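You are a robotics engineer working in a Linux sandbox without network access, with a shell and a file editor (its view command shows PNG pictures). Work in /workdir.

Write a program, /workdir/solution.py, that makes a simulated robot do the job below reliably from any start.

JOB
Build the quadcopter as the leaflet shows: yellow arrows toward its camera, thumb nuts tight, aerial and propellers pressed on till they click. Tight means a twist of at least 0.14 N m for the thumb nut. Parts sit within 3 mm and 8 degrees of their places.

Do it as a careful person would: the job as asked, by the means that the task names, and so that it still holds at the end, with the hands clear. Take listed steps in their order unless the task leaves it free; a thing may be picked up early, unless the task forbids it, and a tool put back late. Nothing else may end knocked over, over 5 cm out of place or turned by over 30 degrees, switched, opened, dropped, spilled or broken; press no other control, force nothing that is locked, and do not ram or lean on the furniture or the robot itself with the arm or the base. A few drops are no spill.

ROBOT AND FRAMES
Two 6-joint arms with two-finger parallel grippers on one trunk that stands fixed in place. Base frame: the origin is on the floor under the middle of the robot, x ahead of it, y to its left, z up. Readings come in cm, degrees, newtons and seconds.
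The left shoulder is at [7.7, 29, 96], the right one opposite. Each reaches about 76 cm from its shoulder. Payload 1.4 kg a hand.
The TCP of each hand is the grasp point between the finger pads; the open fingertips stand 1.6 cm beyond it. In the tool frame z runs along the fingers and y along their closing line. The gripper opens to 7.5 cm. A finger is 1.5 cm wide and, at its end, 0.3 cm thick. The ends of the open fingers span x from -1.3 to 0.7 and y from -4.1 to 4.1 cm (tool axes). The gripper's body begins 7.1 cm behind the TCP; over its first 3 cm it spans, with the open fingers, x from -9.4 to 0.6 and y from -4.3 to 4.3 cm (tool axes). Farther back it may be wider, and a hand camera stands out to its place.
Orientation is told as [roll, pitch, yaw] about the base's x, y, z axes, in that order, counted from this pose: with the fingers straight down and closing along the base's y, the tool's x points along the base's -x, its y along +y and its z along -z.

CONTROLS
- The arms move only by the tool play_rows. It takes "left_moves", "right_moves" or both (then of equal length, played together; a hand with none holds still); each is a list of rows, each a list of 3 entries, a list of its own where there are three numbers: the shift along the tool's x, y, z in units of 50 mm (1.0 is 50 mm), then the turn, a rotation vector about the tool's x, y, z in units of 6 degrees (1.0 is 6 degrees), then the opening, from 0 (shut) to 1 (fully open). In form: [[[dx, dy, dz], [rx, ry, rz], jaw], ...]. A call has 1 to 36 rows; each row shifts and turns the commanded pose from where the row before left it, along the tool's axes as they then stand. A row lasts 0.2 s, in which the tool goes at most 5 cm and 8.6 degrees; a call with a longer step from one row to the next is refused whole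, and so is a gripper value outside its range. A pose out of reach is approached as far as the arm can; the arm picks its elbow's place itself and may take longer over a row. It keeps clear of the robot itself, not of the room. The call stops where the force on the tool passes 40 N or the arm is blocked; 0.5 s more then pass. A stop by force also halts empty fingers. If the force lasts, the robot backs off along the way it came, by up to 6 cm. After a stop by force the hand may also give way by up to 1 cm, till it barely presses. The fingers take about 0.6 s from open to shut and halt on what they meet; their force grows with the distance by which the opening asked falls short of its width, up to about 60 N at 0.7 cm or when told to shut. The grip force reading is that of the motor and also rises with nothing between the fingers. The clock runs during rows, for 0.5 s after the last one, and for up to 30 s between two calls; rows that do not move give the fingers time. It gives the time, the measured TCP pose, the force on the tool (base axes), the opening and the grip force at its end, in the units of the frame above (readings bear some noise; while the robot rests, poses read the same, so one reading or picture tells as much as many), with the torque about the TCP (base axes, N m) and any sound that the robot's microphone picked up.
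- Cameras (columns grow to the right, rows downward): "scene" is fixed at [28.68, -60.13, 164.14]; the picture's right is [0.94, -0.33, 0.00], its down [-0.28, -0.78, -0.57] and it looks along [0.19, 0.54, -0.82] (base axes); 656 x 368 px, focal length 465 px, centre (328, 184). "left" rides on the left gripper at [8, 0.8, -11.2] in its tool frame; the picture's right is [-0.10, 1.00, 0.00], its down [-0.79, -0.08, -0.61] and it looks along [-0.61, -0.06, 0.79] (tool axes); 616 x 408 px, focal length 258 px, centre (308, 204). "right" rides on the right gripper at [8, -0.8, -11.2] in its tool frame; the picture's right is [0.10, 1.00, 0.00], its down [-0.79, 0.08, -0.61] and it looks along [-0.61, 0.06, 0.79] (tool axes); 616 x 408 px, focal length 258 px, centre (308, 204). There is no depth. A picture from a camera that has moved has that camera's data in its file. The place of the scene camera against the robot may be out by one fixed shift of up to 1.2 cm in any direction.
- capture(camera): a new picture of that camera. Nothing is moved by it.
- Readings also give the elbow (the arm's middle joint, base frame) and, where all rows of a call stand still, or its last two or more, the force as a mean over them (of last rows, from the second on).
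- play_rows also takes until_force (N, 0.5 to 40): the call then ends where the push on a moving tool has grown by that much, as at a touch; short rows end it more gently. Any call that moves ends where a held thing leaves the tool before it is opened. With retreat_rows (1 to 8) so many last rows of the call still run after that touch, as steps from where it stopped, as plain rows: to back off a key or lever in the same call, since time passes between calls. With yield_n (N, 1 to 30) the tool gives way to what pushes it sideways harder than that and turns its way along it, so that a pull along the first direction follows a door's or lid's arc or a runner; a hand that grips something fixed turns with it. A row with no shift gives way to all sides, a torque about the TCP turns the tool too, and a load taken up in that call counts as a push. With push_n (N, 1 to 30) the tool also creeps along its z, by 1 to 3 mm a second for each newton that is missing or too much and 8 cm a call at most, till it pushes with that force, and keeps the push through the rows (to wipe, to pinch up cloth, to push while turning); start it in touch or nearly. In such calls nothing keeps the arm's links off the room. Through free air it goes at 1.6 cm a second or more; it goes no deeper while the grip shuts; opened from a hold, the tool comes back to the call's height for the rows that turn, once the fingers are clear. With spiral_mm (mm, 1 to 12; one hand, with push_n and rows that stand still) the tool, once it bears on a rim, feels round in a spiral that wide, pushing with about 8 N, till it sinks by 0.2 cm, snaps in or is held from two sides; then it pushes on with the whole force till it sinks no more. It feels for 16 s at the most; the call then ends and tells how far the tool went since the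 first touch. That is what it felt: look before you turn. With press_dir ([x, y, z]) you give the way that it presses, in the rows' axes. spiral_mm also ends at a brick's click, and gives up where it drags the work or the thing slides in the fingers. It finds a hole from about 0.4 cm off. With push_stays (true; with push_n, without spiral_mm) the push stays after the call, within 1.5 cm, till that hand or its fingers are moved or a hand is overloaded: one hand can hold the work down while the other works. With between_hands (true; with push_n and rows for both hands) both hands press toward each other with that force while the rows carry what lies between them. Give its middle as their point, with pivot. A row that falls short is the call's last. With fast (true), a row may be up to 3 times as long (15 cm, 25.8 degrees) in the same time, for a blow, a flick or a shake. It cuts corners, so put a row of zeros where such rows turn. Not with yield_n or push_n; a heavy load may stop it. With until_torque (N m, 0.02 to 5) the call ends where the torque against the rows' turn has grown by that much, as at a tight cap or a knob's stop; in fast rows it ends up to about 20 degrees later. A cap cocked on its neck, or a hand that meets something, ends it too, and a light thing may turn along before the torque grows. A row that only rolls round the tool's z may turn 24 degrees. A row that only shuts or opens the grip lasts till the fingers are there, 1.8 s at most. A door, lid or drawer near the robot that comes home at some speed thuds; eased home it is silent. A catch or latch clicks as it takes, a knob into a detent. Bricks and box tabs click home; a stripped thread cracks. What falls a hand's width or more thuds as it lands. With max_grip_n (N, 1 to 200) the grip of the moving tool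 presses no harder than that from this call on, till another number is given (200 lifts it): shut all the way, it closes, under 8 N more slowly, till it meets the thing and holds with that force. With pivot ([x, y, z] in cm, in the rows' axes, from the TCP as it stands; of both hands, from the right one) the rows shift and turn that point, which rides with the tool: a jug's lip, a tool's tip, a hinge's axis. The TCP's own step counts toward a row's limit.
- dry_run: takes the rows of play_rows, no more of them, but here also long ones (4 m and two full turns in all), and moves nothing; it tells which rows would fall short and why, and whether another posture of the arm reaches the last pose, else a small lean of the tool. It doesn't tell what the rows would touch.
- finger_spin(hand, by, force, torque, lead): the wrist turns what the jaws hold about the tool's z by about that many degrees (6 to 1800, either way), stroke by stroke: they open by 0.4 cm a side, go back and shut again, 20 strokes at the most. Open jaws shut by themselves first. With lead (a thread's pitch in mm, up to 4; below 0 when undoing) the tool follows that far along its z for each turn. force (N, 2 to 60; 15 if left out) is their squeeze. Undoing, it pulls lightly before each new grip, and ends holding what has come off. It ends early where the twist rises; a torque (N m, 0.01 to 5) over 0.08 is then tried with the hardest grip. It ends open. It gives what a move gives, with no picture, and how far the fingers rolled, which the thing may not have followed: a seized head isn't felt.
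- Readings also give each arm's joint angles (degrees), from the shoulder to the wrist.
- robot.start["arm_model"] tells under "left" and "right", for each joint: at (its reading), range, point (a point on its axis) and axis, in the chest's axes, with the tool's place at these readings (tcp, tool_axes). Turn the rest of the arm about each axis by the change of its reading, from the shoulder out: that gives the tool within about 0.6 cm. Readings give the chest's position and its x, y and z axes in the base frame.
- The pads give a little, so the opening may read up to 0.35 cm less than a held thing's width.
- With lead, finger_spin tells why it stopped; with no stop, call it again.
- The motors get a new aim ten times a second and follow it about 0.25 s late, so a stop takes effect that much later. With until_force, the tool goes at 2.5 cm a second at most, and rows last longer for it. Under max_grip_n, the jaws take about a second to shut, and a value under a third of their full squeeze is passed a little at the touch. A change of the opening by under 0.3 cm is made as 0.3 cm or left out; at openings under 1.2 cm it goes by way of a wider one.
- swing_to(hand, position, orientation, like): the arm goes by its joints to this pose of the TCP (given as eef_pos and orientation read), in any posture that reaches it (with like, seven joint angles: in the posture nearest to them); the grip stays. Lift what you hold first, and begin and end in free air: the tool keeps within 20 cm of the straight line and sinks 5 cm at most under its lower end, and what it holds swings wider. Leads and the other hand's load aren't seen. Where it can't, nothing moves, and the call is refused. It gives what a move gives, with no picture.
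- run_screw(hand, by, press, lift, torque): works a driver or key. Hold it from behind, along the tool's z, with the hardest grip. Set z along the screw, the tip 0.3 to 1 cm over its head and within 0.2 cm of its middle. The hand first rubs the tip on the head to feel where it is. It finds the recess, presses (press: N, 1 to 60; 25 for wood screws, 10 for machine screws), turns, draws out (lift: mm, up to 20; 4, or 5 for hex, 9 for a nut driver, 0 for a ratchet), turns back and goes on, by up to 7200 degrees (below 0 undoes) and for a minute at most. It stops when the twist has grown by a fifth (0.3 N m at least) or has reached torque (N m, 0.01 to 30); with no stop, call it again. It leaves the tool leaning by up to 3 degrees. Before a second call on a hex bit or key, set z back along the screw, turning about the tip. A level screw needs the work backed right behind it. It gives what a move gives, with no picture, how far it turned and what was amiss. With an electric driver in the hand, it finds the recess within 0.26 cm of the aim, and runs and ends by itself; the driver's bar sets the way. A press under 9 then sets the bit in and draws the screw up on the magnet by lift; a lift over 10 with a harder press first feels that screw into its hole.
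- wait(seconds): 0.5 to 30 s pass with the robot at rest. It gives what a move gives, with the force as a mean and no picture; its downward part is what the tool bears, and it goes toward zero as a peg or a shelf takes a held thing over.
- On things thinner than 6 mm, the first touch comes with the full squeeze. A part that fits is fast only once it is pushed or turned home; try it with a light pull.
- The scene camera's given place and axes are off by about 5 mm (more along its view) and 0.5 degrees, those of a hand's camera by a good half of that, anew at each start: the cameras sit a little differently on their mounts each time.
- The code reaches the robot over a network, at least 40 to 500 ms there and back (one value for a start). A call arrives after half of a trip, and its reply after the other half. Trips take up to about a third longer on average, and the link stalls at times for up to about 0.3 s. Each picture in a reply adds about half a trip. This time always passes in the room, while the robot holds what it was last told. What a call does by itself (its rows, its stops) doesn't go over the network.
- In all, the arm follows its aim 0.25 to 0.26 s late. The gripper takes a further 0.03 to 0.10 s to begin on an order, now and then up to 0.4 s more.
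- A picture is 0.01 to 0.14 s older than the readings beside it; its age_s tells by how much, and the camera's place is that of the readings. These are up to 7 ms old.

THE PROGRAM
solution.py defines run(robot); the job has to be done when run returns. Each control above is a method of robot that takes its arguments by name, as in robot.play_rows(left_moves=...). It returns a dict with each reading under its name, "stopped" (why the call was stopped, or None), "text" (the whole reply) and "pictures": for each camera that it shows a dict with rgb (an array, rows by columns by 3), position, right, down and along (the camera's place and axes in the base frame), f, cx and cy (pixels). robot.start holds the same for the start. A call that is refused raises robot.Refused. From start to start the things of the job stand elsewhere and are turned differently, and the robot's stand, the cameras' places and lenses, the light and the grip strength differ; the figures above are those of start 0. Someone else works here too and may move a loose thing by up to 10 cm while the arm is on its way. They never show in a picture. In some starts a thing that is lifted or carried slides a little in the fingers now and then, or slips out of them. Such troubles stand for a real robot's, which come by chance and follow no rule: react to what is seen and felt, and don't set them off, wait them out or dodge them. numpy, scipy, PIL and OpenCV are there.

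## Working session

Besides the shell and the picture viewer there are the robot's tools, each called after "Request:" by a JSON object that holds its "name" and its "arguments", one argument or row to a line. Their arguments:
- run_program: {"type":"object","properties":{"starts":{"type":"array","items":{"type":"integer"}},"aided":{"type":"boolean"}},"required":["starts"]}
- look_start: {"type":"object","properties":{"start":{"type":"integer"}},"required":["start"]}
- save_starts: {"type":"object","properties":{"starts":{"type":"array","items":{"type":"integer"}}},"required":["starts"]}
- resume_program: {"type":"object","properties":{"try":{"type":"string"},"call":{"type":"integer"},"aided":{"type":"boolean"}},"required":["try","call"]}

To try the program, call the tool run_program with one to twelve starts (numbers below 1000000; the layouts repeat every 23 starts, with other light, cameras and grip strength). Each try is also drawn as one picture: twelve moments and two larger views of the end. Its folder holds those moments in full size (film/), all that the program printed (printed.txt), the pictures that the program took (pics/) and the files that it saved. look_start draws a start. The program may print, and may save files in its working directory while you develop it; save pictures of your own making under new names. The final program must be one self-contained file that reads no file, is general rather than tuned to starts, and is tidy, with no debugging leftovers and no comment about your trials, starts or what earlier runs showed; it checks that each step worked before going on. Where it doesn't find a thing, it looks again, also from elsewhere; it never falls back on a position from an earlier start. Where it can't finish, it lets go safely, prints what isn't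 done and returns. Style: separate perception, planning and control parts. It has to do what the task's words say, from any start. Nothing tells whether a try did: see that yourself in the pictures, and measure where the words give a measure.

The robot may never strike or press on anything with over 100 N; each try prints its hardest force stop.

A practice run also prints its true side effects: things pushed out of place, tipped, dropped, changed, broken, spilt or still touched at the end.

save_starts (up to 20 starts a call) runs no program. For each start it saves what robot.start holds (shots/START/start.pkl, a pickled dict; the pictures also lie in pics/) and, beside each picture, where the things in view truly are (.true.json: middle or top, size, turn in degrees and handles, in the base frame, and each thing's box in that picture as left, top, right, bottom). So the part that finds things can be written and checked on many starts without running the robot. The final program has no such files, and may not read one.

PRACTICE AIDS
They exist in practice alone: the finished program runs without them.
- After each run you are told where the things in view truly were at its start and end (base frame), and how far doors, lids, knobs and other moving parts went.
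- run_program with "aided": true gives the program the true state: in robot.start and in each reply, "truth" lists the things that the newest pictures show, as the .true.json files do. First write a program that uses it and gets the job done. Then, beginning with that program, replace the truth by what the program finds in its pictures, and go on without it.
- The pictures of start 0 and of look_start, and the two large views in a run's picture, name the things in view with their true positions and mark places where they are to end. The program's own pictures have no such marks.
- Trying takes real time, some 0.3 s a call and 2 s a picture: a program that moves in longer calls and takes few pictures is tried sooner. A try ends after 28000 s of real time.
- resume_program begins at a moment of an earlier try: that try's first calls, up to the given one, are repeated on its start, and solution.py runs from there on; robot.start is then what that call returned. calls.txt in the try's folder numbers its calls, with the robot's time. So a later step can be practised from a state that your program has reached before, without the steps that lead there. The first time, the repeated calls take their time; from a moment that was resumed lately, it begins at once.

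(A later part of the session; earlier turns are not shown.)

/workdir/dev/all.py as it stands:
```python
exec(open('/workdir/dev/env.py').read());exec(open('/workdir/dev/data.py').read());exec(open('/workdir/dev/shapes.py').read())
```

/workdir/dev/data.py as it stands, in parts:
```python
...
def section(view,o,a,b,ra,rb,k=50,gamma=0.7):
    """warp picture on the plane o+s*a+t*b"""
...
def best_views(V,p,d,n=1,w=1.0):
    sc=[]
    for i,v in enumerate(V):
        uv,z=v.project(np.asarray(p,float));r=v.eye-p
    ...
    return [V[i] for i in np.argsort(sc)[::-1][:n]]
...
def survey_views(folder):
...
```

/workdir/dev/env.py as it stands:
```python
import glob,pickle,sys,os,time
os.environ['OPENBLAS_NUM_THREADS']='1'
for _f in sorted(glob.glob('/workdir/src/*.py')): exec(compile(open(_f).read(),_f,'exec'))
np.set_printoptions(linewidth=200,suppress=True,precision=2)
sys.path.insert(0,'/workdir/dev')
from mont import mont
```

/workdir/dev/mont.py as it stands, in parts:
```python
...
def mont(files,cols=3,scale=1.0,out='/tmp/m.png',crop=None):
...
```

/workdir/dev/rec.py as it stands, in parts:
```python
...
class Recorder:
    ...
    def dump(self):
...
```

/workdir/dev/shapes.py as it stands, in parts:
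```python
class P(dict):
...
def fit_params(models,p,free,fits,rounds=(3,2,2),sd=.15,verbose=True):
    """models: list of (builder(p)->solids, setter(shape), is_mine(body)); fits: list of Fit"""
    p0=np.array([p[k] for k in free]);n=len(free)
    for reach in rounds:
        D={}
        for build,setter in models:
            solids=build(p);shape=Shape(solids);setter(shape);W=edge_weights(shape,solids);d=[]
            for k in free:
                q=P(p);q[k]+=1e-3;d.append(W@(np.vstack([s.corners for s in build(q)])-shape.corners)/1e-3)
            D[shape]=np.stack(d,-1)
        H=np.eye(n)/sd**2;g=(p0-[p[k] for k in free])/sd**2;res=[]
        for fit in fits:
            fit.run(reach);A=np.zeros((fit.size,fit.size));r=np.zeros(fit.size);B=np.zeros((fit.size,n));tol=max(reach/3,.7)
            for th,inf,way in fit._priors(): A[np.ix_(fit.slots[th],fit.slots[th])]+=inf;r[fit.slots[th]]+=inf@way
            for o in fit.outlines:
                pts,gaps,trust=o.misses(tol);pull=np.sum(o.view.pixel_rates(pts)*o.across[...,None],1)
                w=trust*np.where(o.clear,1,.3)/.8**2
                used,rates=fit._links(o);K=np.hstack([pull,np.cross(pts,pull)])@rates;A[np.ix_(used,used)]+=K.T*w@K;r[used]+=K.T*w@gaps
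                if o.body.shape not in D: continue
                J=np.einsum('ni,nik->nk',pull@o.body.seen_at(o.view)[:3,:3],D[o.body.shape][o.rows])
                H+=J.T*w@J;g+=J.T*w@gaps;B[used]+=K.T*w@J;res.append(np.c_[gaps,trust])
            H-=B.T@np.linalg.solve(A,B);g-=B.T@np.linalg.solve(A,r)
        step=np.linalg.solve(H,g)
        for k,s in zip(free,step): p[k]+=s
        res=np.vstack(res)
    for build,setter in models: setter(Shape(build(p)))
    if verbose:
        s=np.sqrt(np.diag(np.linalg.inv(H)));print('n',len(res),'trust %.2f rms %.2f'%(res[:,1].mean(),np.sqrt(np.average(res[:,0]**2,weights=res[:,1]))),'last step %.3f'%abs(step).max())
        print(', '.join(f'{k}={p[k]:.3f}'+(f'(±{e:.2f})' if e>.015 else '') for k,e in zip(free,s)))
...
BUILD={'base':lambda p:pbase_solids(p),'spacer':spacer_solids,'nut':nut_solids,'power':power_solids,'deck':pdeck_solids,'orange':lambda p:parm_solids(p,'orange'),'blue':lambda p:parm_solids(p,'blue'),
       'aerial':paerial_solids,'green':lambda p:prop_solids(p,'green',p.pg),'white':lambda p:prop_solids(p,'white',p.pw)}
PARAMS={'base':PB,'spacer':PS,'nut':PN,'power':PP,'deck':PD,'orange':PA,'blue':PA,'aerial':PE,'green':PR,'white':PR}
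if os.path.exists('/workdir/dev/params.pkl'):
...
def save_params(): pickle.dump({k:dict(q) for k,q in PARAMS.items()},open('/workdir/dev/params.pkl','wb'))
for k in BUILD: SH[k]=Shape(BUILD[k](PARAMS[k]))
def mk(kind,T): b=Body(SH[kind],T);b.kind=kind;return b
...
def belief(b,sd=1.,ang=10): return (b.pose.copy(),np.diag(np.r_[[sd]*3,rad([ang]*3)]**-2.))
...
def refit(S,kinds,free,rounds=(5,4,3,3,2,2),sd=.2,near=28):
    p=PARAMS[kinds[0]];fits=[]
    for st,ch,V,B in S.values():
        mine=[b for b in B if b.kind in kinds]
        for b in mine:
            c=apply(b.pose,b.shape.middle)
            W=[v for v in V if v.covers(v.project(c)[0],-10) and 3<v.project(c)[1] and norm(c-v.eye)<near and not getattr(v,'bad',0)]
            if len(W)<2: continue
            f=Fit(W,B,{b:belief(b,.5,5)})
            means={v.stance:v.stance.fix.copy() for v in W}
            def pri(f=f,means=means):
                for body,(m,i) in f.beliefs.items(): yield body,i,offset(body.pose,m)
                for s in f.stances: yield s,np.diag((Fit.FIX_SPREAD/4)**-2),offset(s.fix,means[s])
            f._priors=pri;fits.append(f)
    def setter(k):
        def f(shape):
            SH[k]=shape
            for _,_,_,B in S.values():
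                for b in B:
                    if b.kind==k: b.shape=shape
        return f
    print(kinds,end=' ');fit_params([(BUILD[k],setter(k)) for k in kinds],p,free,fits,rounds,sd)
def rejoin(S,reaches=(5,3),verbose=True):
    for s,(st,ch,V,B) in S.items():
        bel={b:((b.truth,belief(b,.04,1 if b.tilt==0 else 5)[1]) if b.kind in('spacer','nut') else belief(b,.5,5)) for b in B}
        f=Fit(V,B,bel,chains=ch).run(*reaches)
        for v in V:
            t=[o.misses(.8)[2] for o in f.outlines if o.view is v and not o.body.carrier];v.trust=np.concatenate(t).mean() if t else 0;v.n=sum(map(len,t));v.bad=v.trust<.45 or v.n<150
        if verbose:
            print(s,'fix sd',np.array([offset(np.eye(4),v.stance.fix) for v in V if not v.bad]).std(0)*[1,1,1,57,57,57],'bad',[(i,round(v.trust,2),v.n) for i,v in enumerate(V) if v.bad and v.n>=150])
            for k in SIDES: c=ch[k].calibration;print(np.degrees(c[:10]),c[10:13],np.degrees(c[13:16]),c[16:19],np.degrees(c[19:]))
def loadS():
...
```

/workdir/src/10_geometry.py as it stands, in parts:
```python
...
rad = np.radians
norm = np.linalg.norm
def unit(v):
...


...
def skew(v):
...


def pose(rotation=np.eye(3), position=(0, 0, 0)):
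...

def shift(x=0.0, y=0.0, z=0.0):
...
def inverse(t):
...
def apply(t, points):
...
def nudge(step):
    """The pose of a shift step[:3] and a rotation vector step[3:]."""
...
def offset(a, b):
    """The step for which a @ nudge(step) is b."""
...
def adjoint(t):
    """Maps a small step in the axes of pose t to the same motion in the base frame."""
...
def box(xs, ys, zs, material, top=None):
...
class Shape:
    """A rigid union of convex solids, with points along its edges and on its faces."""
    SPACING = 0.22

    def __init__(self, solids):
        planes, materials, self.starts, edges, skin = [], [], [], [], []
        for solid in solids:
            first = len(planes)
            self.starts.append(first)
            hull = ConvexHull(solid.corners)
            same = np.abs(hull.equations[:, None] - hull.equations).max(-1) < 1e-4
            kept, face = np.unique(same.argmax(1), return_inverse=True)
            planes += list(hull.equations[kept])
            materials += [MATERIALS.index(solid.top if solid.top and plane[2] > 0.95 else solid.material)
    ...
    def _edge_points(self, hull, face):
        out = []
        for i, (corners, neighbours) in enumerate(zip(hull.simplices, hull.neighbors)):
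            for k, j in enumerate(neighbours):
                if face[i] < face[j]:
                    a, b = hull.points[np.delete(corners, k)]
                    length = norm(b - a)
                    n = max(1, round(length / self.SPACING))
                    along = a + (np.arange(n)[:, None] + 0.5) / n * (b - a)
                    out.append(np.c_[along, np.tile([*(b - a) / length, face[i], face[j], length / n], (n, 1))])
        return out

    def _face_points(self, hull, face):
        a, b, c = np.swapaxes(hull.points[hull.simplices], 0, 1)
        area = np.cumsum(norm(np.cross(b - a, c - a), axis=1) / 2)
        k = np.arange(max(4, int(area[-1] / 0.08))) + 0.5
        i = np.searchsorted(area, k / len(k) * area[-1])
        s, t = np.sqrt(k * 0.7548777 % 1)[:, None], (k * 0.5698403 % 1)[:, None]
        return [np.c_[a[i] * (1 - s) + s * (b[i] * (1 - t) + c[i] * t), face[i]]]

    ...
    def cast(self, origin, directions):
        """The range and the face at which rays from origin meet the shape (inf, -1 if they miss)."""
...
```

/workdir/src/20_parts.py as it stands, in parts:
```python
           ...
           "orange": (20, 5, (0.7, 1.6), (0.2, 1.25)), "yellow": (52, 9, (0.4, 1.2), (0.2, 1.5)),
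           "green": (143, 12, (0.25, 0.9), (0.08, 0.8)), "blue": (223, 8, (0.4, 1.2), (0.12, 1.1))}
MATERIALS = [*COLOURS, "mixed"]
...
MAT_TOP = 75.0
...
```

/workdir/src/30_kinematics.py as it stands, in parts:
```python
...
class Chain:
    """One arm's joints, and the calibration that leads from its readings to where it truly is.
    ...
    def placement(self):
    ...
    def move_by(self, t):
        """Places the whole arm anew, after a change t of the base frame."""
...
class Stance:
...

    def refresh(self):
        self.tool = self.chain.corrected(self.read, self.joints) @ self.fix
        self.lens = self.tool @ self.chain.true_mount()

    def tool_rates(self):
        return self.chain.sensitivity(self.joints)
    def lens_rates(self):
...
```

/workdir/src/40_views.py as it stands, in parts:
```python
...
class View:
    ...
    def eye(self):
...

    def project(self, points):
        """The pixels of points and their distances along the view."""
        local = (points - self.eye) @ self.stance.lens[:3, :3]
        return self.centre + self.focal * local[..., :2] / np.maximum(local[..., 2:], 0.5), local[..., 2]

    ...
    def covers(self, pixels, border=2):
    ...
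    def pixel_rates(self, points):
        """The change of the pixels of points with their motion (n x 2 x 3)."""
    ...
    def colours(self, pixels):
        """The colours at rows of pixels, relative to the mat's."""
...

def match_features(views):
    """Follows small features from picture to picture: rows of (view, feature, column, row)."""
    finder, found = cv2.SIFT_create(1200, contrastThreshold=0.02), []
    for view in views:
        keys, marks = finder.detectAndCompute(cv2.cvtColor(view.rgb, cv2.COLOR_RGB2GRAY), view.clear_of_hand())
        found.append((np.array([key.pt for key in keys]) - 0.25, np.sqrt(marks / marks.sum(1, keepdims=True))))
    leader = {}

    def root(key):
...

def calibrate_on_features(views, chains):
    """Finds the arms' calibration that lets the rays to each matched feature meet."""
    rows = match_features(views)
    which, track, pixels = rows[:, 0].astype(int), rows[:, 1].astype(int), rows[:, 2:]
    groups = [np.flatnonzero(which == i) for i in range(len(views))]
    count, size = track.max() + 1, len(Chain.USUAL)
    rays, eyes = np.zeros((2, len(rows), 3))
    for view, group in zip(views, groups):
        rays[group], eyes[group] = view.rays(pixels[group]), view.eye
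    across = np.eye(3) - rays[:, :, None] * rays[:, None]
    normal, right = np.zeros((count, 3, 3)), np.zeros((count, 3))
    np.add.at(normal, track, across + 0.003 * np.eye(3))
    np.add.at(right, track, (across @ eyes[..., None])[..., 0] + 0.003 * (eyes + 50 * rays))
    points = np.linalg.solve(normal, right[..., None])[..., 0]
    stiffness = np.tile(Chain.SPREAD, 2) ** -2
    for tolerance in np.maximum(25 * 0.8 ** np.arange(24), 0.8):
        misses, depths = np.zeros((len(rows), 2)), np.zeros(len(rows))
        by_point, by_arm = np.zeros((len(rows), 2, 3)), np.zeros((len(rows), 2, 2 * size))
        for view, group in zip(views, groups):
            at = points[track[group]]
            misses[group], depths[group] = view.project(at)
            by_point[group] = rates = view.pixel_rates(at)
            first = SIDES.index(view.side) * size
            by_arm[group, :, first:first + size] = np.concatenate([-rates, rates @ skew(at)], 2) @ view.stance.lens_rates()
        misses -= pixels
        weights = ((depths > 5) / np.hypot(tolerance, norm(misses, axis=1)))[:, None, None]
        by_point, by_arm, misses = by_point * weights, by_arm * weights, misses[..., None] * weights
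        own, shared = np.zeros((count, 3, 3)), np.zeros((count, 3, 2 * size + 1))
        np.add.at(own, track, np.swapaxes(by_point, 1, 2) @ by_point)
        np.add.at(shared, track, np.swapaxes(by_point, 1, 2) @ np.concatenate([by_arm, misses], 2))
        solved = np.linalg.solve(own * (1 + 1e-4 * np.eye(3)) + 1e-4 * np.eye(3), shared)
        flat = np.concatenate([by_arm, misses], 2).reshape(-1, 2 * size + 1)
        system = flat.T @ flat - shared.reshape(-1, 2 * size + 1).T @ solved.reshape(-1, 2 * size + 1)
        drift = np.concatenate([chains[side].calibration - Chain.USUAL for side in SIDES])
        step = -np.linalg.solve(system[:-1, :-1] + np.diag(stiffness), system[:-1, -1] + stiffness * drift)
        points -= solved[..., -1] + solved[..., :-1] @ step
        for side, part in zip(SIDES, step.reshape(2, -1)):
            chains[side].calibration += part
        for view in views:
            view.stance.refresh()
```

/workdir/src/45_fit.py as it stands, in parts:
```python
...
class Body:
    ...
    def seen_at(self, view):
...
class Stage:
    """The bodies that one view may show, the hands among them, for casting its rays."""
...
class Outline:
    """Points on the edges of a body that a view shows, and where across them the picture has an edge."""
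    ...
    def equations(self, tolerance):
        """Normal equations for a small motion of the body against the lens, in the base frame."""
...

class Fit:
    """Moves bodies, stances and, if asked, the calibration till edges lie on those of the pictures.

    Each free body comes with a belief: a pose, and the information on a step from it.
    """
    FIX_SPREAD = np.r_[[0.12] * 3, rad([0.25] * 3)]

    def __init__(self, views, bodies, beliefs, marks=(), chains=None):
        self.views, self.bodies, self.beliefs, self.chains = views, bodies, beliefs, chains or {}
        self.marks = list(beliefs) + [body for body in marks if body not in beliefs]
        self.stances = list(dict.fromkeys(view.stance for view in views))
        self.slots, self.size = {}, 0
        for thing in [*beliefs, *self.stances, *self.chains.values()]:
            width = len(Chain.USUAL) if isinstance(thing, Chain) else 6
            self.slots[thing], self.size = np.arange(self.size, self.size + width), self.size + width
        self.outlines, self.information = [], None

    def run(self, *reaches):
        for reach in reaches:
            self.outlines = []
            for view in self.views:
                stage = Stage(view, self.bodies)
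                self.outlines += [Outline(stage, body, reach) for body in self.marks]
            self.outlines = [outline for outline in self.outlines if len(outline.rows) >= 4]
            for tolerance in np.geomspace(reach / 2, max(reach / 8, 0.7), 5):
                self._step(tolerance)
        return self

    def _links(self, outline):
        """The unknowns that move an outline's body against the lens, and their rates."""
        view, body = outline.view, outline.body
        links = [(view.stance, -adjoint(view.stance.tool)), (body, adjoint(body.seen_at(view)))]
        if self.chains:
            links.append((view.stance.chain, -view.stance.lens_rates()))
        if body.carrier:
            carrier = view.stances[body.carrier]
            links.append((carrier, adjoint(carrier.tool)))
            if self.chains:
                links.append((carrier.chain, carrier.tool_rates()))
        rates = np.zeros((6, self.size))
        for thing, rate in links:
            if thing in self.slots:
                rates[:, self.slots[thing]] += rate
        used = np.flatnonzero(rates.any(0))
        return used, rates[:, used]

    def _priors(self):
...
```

View /tmp/m.png

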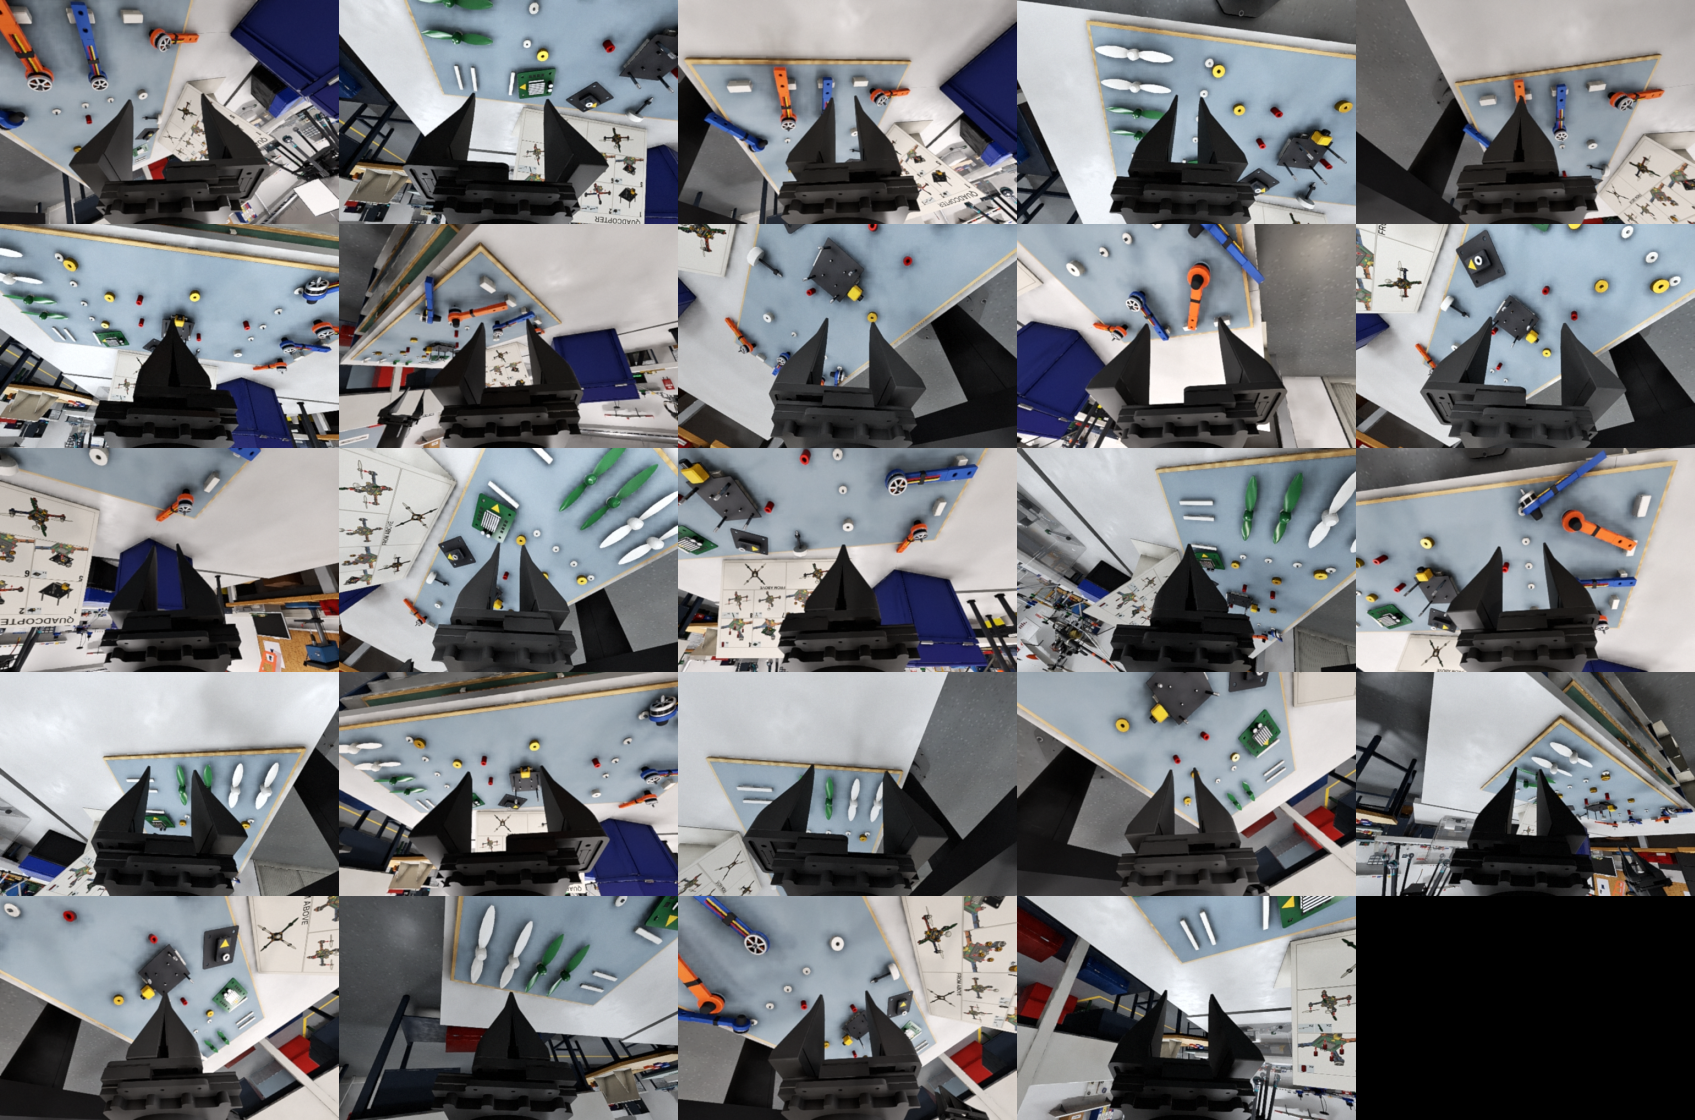

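```bash
cd /workdir
python3 - <<'E'
s=open('src/40_views.py').read()
a=s.index("def calibrate_on_features")
s=s[:a]+'''def calibrate_on_features(views, chains):
    """Finds the arms' calibration that lets the rays to each matched feature meet; returns the features."""
    rows = match_features(views)
    which, track, pixels = rows[:, 0].astype(int), rows[:, 1].astype(int), rows[:, 2:]
    groups = [np.flatnonzero(which == i) for i in range(len(views))]
    per_track = functools.partial(np.add.reduceat, indices=np.flatnonzero(np.diff(track, prepend=-1)))
    rays, eyes = np.zeros((2, len(rows), 3))
    for view, group in zip(views, groups):
        rays[group], eyes[group] = view.rays(pixels[group]), view.eye
    across = 1.003 * np.eye(3) - rays[:, :, None] * rays[:, None]
    points = np.linalg.solve(per_track(across), per_track(across @ (eyes + 50 * rays)[..., None]))[..., 0]
    unknowns = Unknowns({}, [view.stance for view in views], list(chains.values()))
    for tolerance in np.maximum(25 * 0.8 ** np.arange(22), 0.8):
        by_point, by_unknown = np.zeros((len(rows), 2, 3)), np.zeros((len(rows), 2, unknowns.size + 1))
        for view, group in zip(views, groups):
            at, stance = points[track[group]], view.stance
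            seen, depths = view.project(at)
            misses = pixels[group] - seen
            weights = ((depths > 5) / np.hypot(tolerance, norm(misses, axis=1)))[:, None, None]
            by_point[group] = rates = view.pixel_rates(at) * weights
            motions = unknowns.rates([(stance, adjoint(stance.tool)), (stance.chain, stance.lens_rates())])
            by_unknown[group] = np.concatenate([np.concatenate([-rates, rates @ skew(at)], 2) @ motions, misses[..., None] * weights], 2)
        own, shared = (per_track(np.swapaxes(by_point, 1, 2) @ other) for other in (by_point, by_unknown))
        solved = np.linalg.solve(own * (1 + 1e-4 * np.eye(3)) + 1e-4 * np.eye(3), shared)
        flat, shared_flat, solved_flat = (a.reshape(-1, unknowns.size + 1) for a in (by_unknown, shared, solved))
        system = flat.T @ flat - shared_flat.T @ solved_flat
        points += solved[..., -1] - solved[..., :-1] @ unknowns.solve(system[:-1, :-1], system[:-1, -1])
    return points


def level_on_mat(points, views, chains):
    """Moves the base frame so that the features on the mat lie level, at its known height."""
    points = points[np.all(np.abs(points - [54, 0, MAT_TOP]) < [17, 38, 3], axis=1)]
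    terms = np.c_[points[:, :2] - [54, 0], np.ones(len(points))]
    trios = np.random.default_rng(0).integers(len(points), size=(600, 3))
    planes = (np.linalg.pinv(terms[trios]) @ points[trios, 2:])[..., 0]
    plane = planes[np.exp(-((planes @ terms.T - points[:, 2]) / 0.15) ** 2).sum(1).argmax()]
    for _ in range(5):
        weights = np.exp(-((terms @ plane - points[:, 2]) / 0.2) ** 2)
        plane = np.linalg.lstsq(terms * weights[:, None], points[:, 2] * weights, rcond=None)[0]
    for chain in chains.values():
        chain.move_by(shift(54, 0, MAT_TOP) @ nudge(np.r_[0, 0, 0, -plane[1], plane[0], 0]) @ shift(-54, 0, -plane[2]))
    for view in views:
        view.refresh()
'''
s=s.replace('''def match_features(views):''','''class Unknowns:
    """What a least-squares fit may change: bodies with their beliefs, stances and calibrations.

    A belief is a pose, and the information on a step from it.
    """
    FIX_SPREAD = np.r_[[0.1] * 3, rad([0.2] * 3)]

    def __init__(self, beliefs, stances, chains):
        self.beliefs, self.stances, self.chains = beliefs, list(dict.fromkeys(stances)), chains
        self.slots, self.size, self.information = {}, 0, None
        for thing in [*beliefs, *self.stances, *chains]:
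            width = len(Chain.USUAL) if isinstance(thing, Chain) else 6
            self.slots[thing], self.size = slice(self.size, self.size + width), self.size + width

    def rates(self, links):
        """The motion for each unknown, from pairs of a thing and the motion for each of its values."""
        rates = np.zeros((6, self.size))
        for thing, rate in links:
            if thing in self.slots:
                rates[:, self.slots[thing]] += rate
        return rates

    def priors(self):
        for body, (mean, information) in self.beliefs.items():
            yield body, information, offset(body.pose, mean)
        for stance in self.stances:
            yield stance, np.diag(self.FIX_SPREAD ** -2), offset(stance.fix, np.eye(4))
        for chain in self.chains:
            yield chain, np.diag(Chain.SPREAD ** -2), Chain.USUAL - chain.calibration

    def solve(self, normal, right):
        """Adds what is believed to the normal equations, and makes the step that they ask for."""
        for thing, information, way in self.priors():
            normal[self.slots[thing], self.slots[thing]] += information
            right[self.slots[thing]] += information @ way
        self.information, step = normal, np.linalg.solve(normal, right)
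        for body in self.beliefs:
            body.pose = body.pose @ nudge(step[self.slots[body]])
        for chain in self.chains:
            chain.calibration += step[self.slots[chain]]
        for stance in self.stances:
            stance.fix = stance.fix @ nudge(step[self.slots[stance]])
            stance.refresh()
        return step

    def spread(self, body):
        """The covariance of a step from the body's fitted pose."""
        return np.linalg.inv(self.information)[self.slots[body], self.slots[body]]


def match_features(views):''')
s=s.replace('''    def project(self, points):''','''    def refresh(self):
        for stance in self.stances.values():
            stance.refresh()

    def project(self, points):''')
open('src/40_views.py','w').write(s)
s=open('src/45_fit.py').read()
a=s.index("class Fit:")
s=s[:a]+'''class Fit:
    """Moves the unknowns till the edges of the free bodies and the marks lie on those of the pictures."""

    def __init__(self, views, bodies, unknowns, marks=()):
        self.views, self.bodies, self.unknowns = views, bodies, unknowns
        self.marks = list(dict.fromkeys([*unknowns.beliefs, *marks]))
        self.outlines = []

    def run(self, *reaches):
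        """Each reach is how many pixels from the expected edges one round searches."""
        for reach in reaches:
            stages = [Stage(view, self.bodies) for view in self.views]
            outlines = [Outline(stage, body, reach) for stage in stages for body in self.marks]
            self.outlines = [outline for outline in outlines if len(outline.rows) >= 4]
            for tolerance in np.geomspace(reach / 2, max(reach / 8, 0.7), 5):
                self._step(tolerance)
        return self

    def _rates(self, outline):
        """The motion of an outline's body against the lens, for each unknown."""
        view, body = outline.view, outline.body
        links = [(view.stance, -adjoint(view.stance.tool)), (body, adjoint(body.seen_at(view)))]
        if body.carrier:
            links.append((view.stances[body.carrier], adjoint(view.stances[body.carrier].tool)))
        if self.unknowns.chains:
            links.append((view.stance.chain, -view.stance.lens_rates()))
            if body.carrier:
                links.append((view.stances[body.carrier].chain, view.stances[body.carrier].tool_rates()))
        return self.unknowns.rates(links)

    def _step(self, tolerance):
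        normal, right = np.zeros((self.unknowns.size,) * 2), np.zeros(self.unknowns.size)
        for outline in self.outlines:
            (square, pull), rates = outline.equations(tolerance), self._rates(outline)
            used = np.flatnonzero(rates.any(0))
            normal[np.ix_(used, used)] += rates[:, used].T @ square @ rates[:, used]
            right += rates.T @ pull
        self.unknowns.solve(normal, right)
'''
open('src/45_fit.py','w').write(s)
E
cat > /tmp/a.py <<'E'
exec(open('/workdir/dev/env.py').read());exec(open('/workdir/dev/data.py').read())
import matplotlib
E
cat > /tmp/a.py <<'E'
exec(open('/workdir/dev/env.py').read());exec(open('/workdir/dev/data.py').read())
ims=[]
for s in range(12):
    r,ch,V=survey_views(f'runs/008_start{s}');t=time.time()
    P=calibrate_on_features(V,ch);p0=ch['left'].placement();level_on_mat(P,V,ch);M=ch['left'].placement()@inverse(p0);P=apply(M,P)
    Q=P[np.all(np.abs(P-[54,0,75])<[17,38,3],axis=1)]
    print(s,'%.1fs'%(time.time()-t),len(P),len(Q),np.histogram(Q[:,2],np.arange(73.9,77.6,.2))[0],offset(shift(54,0,75),M@shift(54,0,75))*[1,1,1,57,57,57])
    for v in V: v.mat_colour=v.mat_colour
    pickle.dump((ch,V),open(f'/tmp/sv{s}.pkl','wb'))
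E
python3 /tmp/a.py
```

```text
0 2.3s 499 33 [ 0  0  0  0  2 12  2  0  1  1  3  3  2  1  0  0  3  0] [ 0.01 -0.   -0.17 -0.5  -1.86  0.  ]
1 2.5s 565 55 [ 3  0  4  1  4 14  7  5  1  1  0  0  1  1  0  0  6  2] [ 0.02 -0.02 -0.98 -1.45 -0.9  -0.  ]
2 2.5s 645 70 [ 0  5  4  3  5 12  6  4  1  5  4  0  1  5  0  3  2  2] [ 0.02 -0.02 -1.29 -0.99 -1.06  0.  ]
3 2.1s 412 100 [ 5  5  5  3  4 21  5  7  1  1  1  1  5  4  2  2  1  0] [ 0.15  0.03 -1.8   1.02 -4.89  0.  ]
4 2.6s 638 55 [ 3  1  1  3  5 12  2  3  1  2  0  1  2  0  0  0  0  0] [ 0.15 -0.    0.8   0.02 10.57  0.  ]
5 2.3s 434 56 [ 1  0  3  3  2 14  0  4  3  2  2  2  1  0  2  1  0  0] [-0.03 -0.04 -0.88 -2.57  2.03 -0.  ]
6 2.0s 421 71 [ 1  2  3  2  1 12  3  0  3  1  7  2  4  2  0  1  0  5] [ 0.09 -0.01 -1.07 -0.76 -4.59  0.  ]
7 2.1s 441 73 [ 1  0  3  3  1  9  3  1  1  1  1  3  2  1  0  3 10  7] [ 0.01 -0.04 -1.54 -1.36 -0.25 -0.  ]
8 2.7s 563 68 [ 1  3  4  6  5 10  1  4  1  2  3  0  2  3  3  1  0  3] [-0.03  0.01 -1.22  0.42  1.54  0.  ]
9 2.4s 445 51 [ 0  1  3  0  1 10  3  1  1  2  2  2  1  0  1  2  1  0] [ 0.44 -0.05 -2.6  -1.01 -9.67 -0.  ]
10 2.7s 634 82 [ 2  3  4  3  4 15  4  4  4  2  1  1  2  1  0  0  0  1] [ 0.   -0.01 -0.48 -1.37 -0.21  0.  ]
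11 2.7s 643 116 [ 7  5  6  5  3 15  9  9 10  4  3  3  5  2  7  2  3  0] [ 0.19 -0.07 -1.86 -2.12 -5.91  0.  ]
```

```bash
cd /workdir; python3 - <<'E'
s=open('dev/shapes.py').read()
s=s.replace("A=np.zeros((fit.size,fit.size));r=np.zeros(fit.size);B=np.zeros((fit.size,n))","U=fit.unknowns;A=np.zeros((U.size,U.size));r=np.zeros(U.size);B=np.zeros((U.size,n))")
s=s.replace("for th,inf,way in fit._priors(): A[np.ix_(fit.slots[th],fit.slots[th])]+=inf;r[fit.slots[th]]+=inf@way","for th,inf,way in U.priors(): A[U.slots[th],U.slots[th]]+=inf;r[U.slots[th]]+=inf@way")
s=s.replace("used,rates=fit._links(o);","rates=fit._rates(o);used=np.flatnonzero(rates.any(0));rates=rates[:,used];")
s=s.replace("f=Fit(W,B,{b:belief(b,.5,5)})","f=Fit(W,B,Unknowns({b:belief(b,.5,5)},[v.stance for v in W],[]))")
s=s.replace("def pri(f=f,means=means):","def pri(f=f.unknowns,means=means):").replace("Fit.FIX_SPREAD","Unknowns.FIX_SPREAD").replace("f._priors=pri","f.unknowns.priors=pri")
s=s.replace("f=Fit(V,B,bel,chains=ch)","f=Fit(V,B,Unknowns(bel,[v.stance for v in V],list(ch.values())))")
open('dev/shapes.py','w').write(s)
E
cat > /tmp/a.py <<'E'
exec(open('/workdir/dev/all.py').read())
S=loadS();ims=[]
st,ch,V,B=S[0]
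for c in [(35,-42.5,75),(74,-42.5,75),(35,46.5,75),(74,46.5,75)]:
    for d in [(0,0,1),(-1,0,.5)]:
        v=best_views(V,np.array(c),unit(np.array(d,float)),w=1)[0];print(c,v.eye);ims.append(section(v,c,X,Y,(-4,4),(-4,4),k=50,gamma=1))
mont(ims,4)
E
python3 /tmp/a.py
```

```text
(35, -42.5, 75) [ 34.75 -24.47  87.6 ]
(35, -42.5, 75) [ 34.75 -24.47  87.6 ]
(74, -42.5, 75) [ 38.19 -19.58 102.68]
(74, -42.5, 75) [ 33.93 -40.76  91.42]
(35, 46.5, 75) [ 35.2   33.4  103.02]
(35, 46.5, 75) [ 35.2   33.4  103.02]
(74, 46.5, 75) [38.83 33.46 97.18]
(74, 46.5, 75) [38.83 33.46 97.18]
```

View /tmp/m.png

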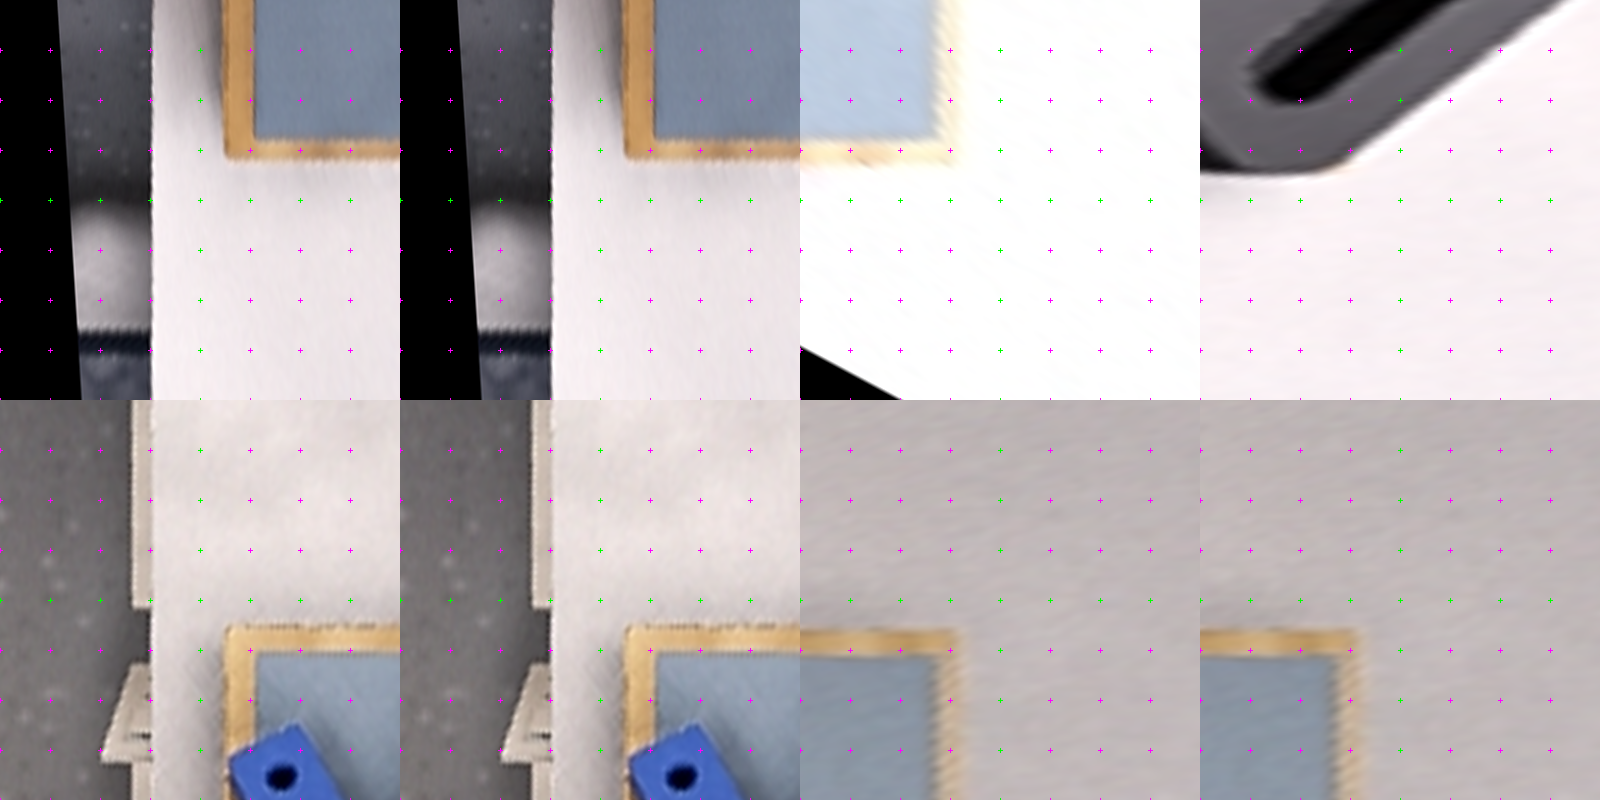

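```bash
cd /workdir; python3 - <<'E'
s=open('src/10_geometry.py').read()
s=s.replace('''    SPACING = 0.22

    def __init__(self, solids):
''','''
    def __init__(self, solids, spacing=0.22):
        self.solids, self.spacing = solids, spacing
''').replace("length / self.SPACING","length / self.spacing").replace("int(area[-1] / 0.08)","int(area[-1] / (1.3 * self.spacing) ** 2)")
open('src/10_geometry.py','w').write(s)
s=open('src/20_parts.py').read()
s=s.replace('''"blue": (223, 8, (0.4, 1.2), (0.12, 1.1))}''','''"blue": (223, 8, (0.4, 1.2), (0.12, 1.1)),
           "wood": (33, 4, (0.3, 0.55), (0.6, 1.4))}''')
open('src/20_parts.py','w').write(s)
s=open('dev/shapes.py').read()
s=s.replace("solids=build(p);shape=Shape(solids);","solids=build(p);shape=Shape(solids,p.get('spacing',.22));").replace("setter(Shape(build(p)))","setter(Shape(build(p),p.get('spacing',.22)))")
s=s.replace("SH={}\n","""SH={}
PM=P(a=18.9,b=43.85,ma=18.35,mb=43.35,t=.8,u=.05,spacing=1.)
def pmat(p): return [box((-p.a,p.a),(-p.b,p.b),(-p.t,-p.u),'wood'),box((-p.ma,p.ma),(-p.mb,p.mb),(-p.u,0),'mat')]
""").replace("BUILD={","BUILD={'mat':pmat,").replace("PARAMS={","PARAMS={'mat':PM,").replace("SH[k]=Shape(BUILD[k](PARAMS[k]))","SH[k]=Shape(BUILD[k](PARAMS[k]),PARAMS[k].get('spacing',.22))")
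open('dev/shapes.py','w').write(s)
E
cat > /tmp/a.py <<'E'
exec(open('/workdir/dev/all.py').read())
S=loadS();fits=[];M=[]
for (s,(st,ch,V,B)),y in zip(S.items(),(2,-8,2)):
    m=mk('mat',shift(54.5,y,75));M.append(m)
    W=[v for v in V if not v.bad]
    f=Fit(W,B+[m],Unknowns({m:belief(m,1,2)},[],[])).run(10,6,4);print(offset(np.eye(4),m.pose)*[1,1,1,57,57,57])
    fits.append(Fit(W,B+[m],Unknowns({m:belief(m,1,2)},[v.stance for v in W],[]),B))
    C=[]
    for v in W:
        t=np.linspace(-1,1,100)[:,None];p=np.vstack([[18.6,0,0]+t*[0,43,0],[-18.6,0,0]+t*[0,43,0],[0,43.6,0]+t*[18,0,0],[0,-43.6,0]+t*[18,0,0]]);p=apply(m.pose,p)
        uv,z=v.project(p);ok=v.covers(uv)&(z>3)&(norm(p-v.eye,axis=1)<35);uv=uv[ok]
        if len(uv):
            r,met,mat,_=Stage(v,B+[m]).cast(uv);C.append(v.colours(uv[None])[0][met==len(B)])
    C=np.vstack(C);L=C.mean(1);T=((2*C[:,0]-C[:,1]-C[:,2])/6**.5+1j*(C[:,1]-C[:,2])/2**.5)/(L+.15)
    print([np.percentile(a,[5,25,50,75,95]) for a in (L,np.degrees(np.angle(T)),abs(T))])
def setter(sh):
    for m in M: m.shape=sh
fit_params([(pmat,setter)],PM,['a','b','ma','mb','t','u'],fits,(4,3,2,2),.3)
for m in M: print(offset(np.eye(4),m.pose)*[1,1,1,57,57,57])
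b=[b for b in S[0][3] if b.kind=='base'][0];print(offset(M[0].pose,b.pose)*[1,1,1,57,57,57])
E
python3 /tmp/a.py
```

```text
[54.44  2.05 74.95  0.03 -0.03 -0.01]
[array([0.84, 1.02, 1.12, 1.21, 1.35]), array([27.61, 30.34, 32.21, 33.99, 41.85]), array([0.22, 0.3 , 0.38, 0.43, 0.49])]
[54.45 -7.77 75.02  0.02 -0.09  0.03]
[array([0.67, 0.96, 1.06, 1.15, 1.27]), array([28.8 , 32.91, 34.72, 35.81, 37.39]), array([0.2 , 0.34, 0.39, 0.43, 0.5 ])]
[54.4   1.95 75.06  0.18 -0.05  0.08]
[array([0.79, 0.92, 1.01, 1.1 , 1.21]), array([30.21, 32.59, 33.7 , 34.56, 35.48]), array([0.2 , 0.31, 0.36, 0.4 , 0.46])]
n 25253 trust 0.50 rms 0.36 last step 0.060
a=19.019, b=44.061, ma=18.418, mb=43.481, t=0.461(±0.02), u=0.110
[54.51  2.02 74.88  0.03  0.03 -0.02]
[54.53 -7.91 74.95  0.1  -0.01  0.06]
[54.48  2.07 74.98  0.07  0.08  0.04]
[   0.99   -0.03    1.64    0.02    0.09 -179.  ]
```

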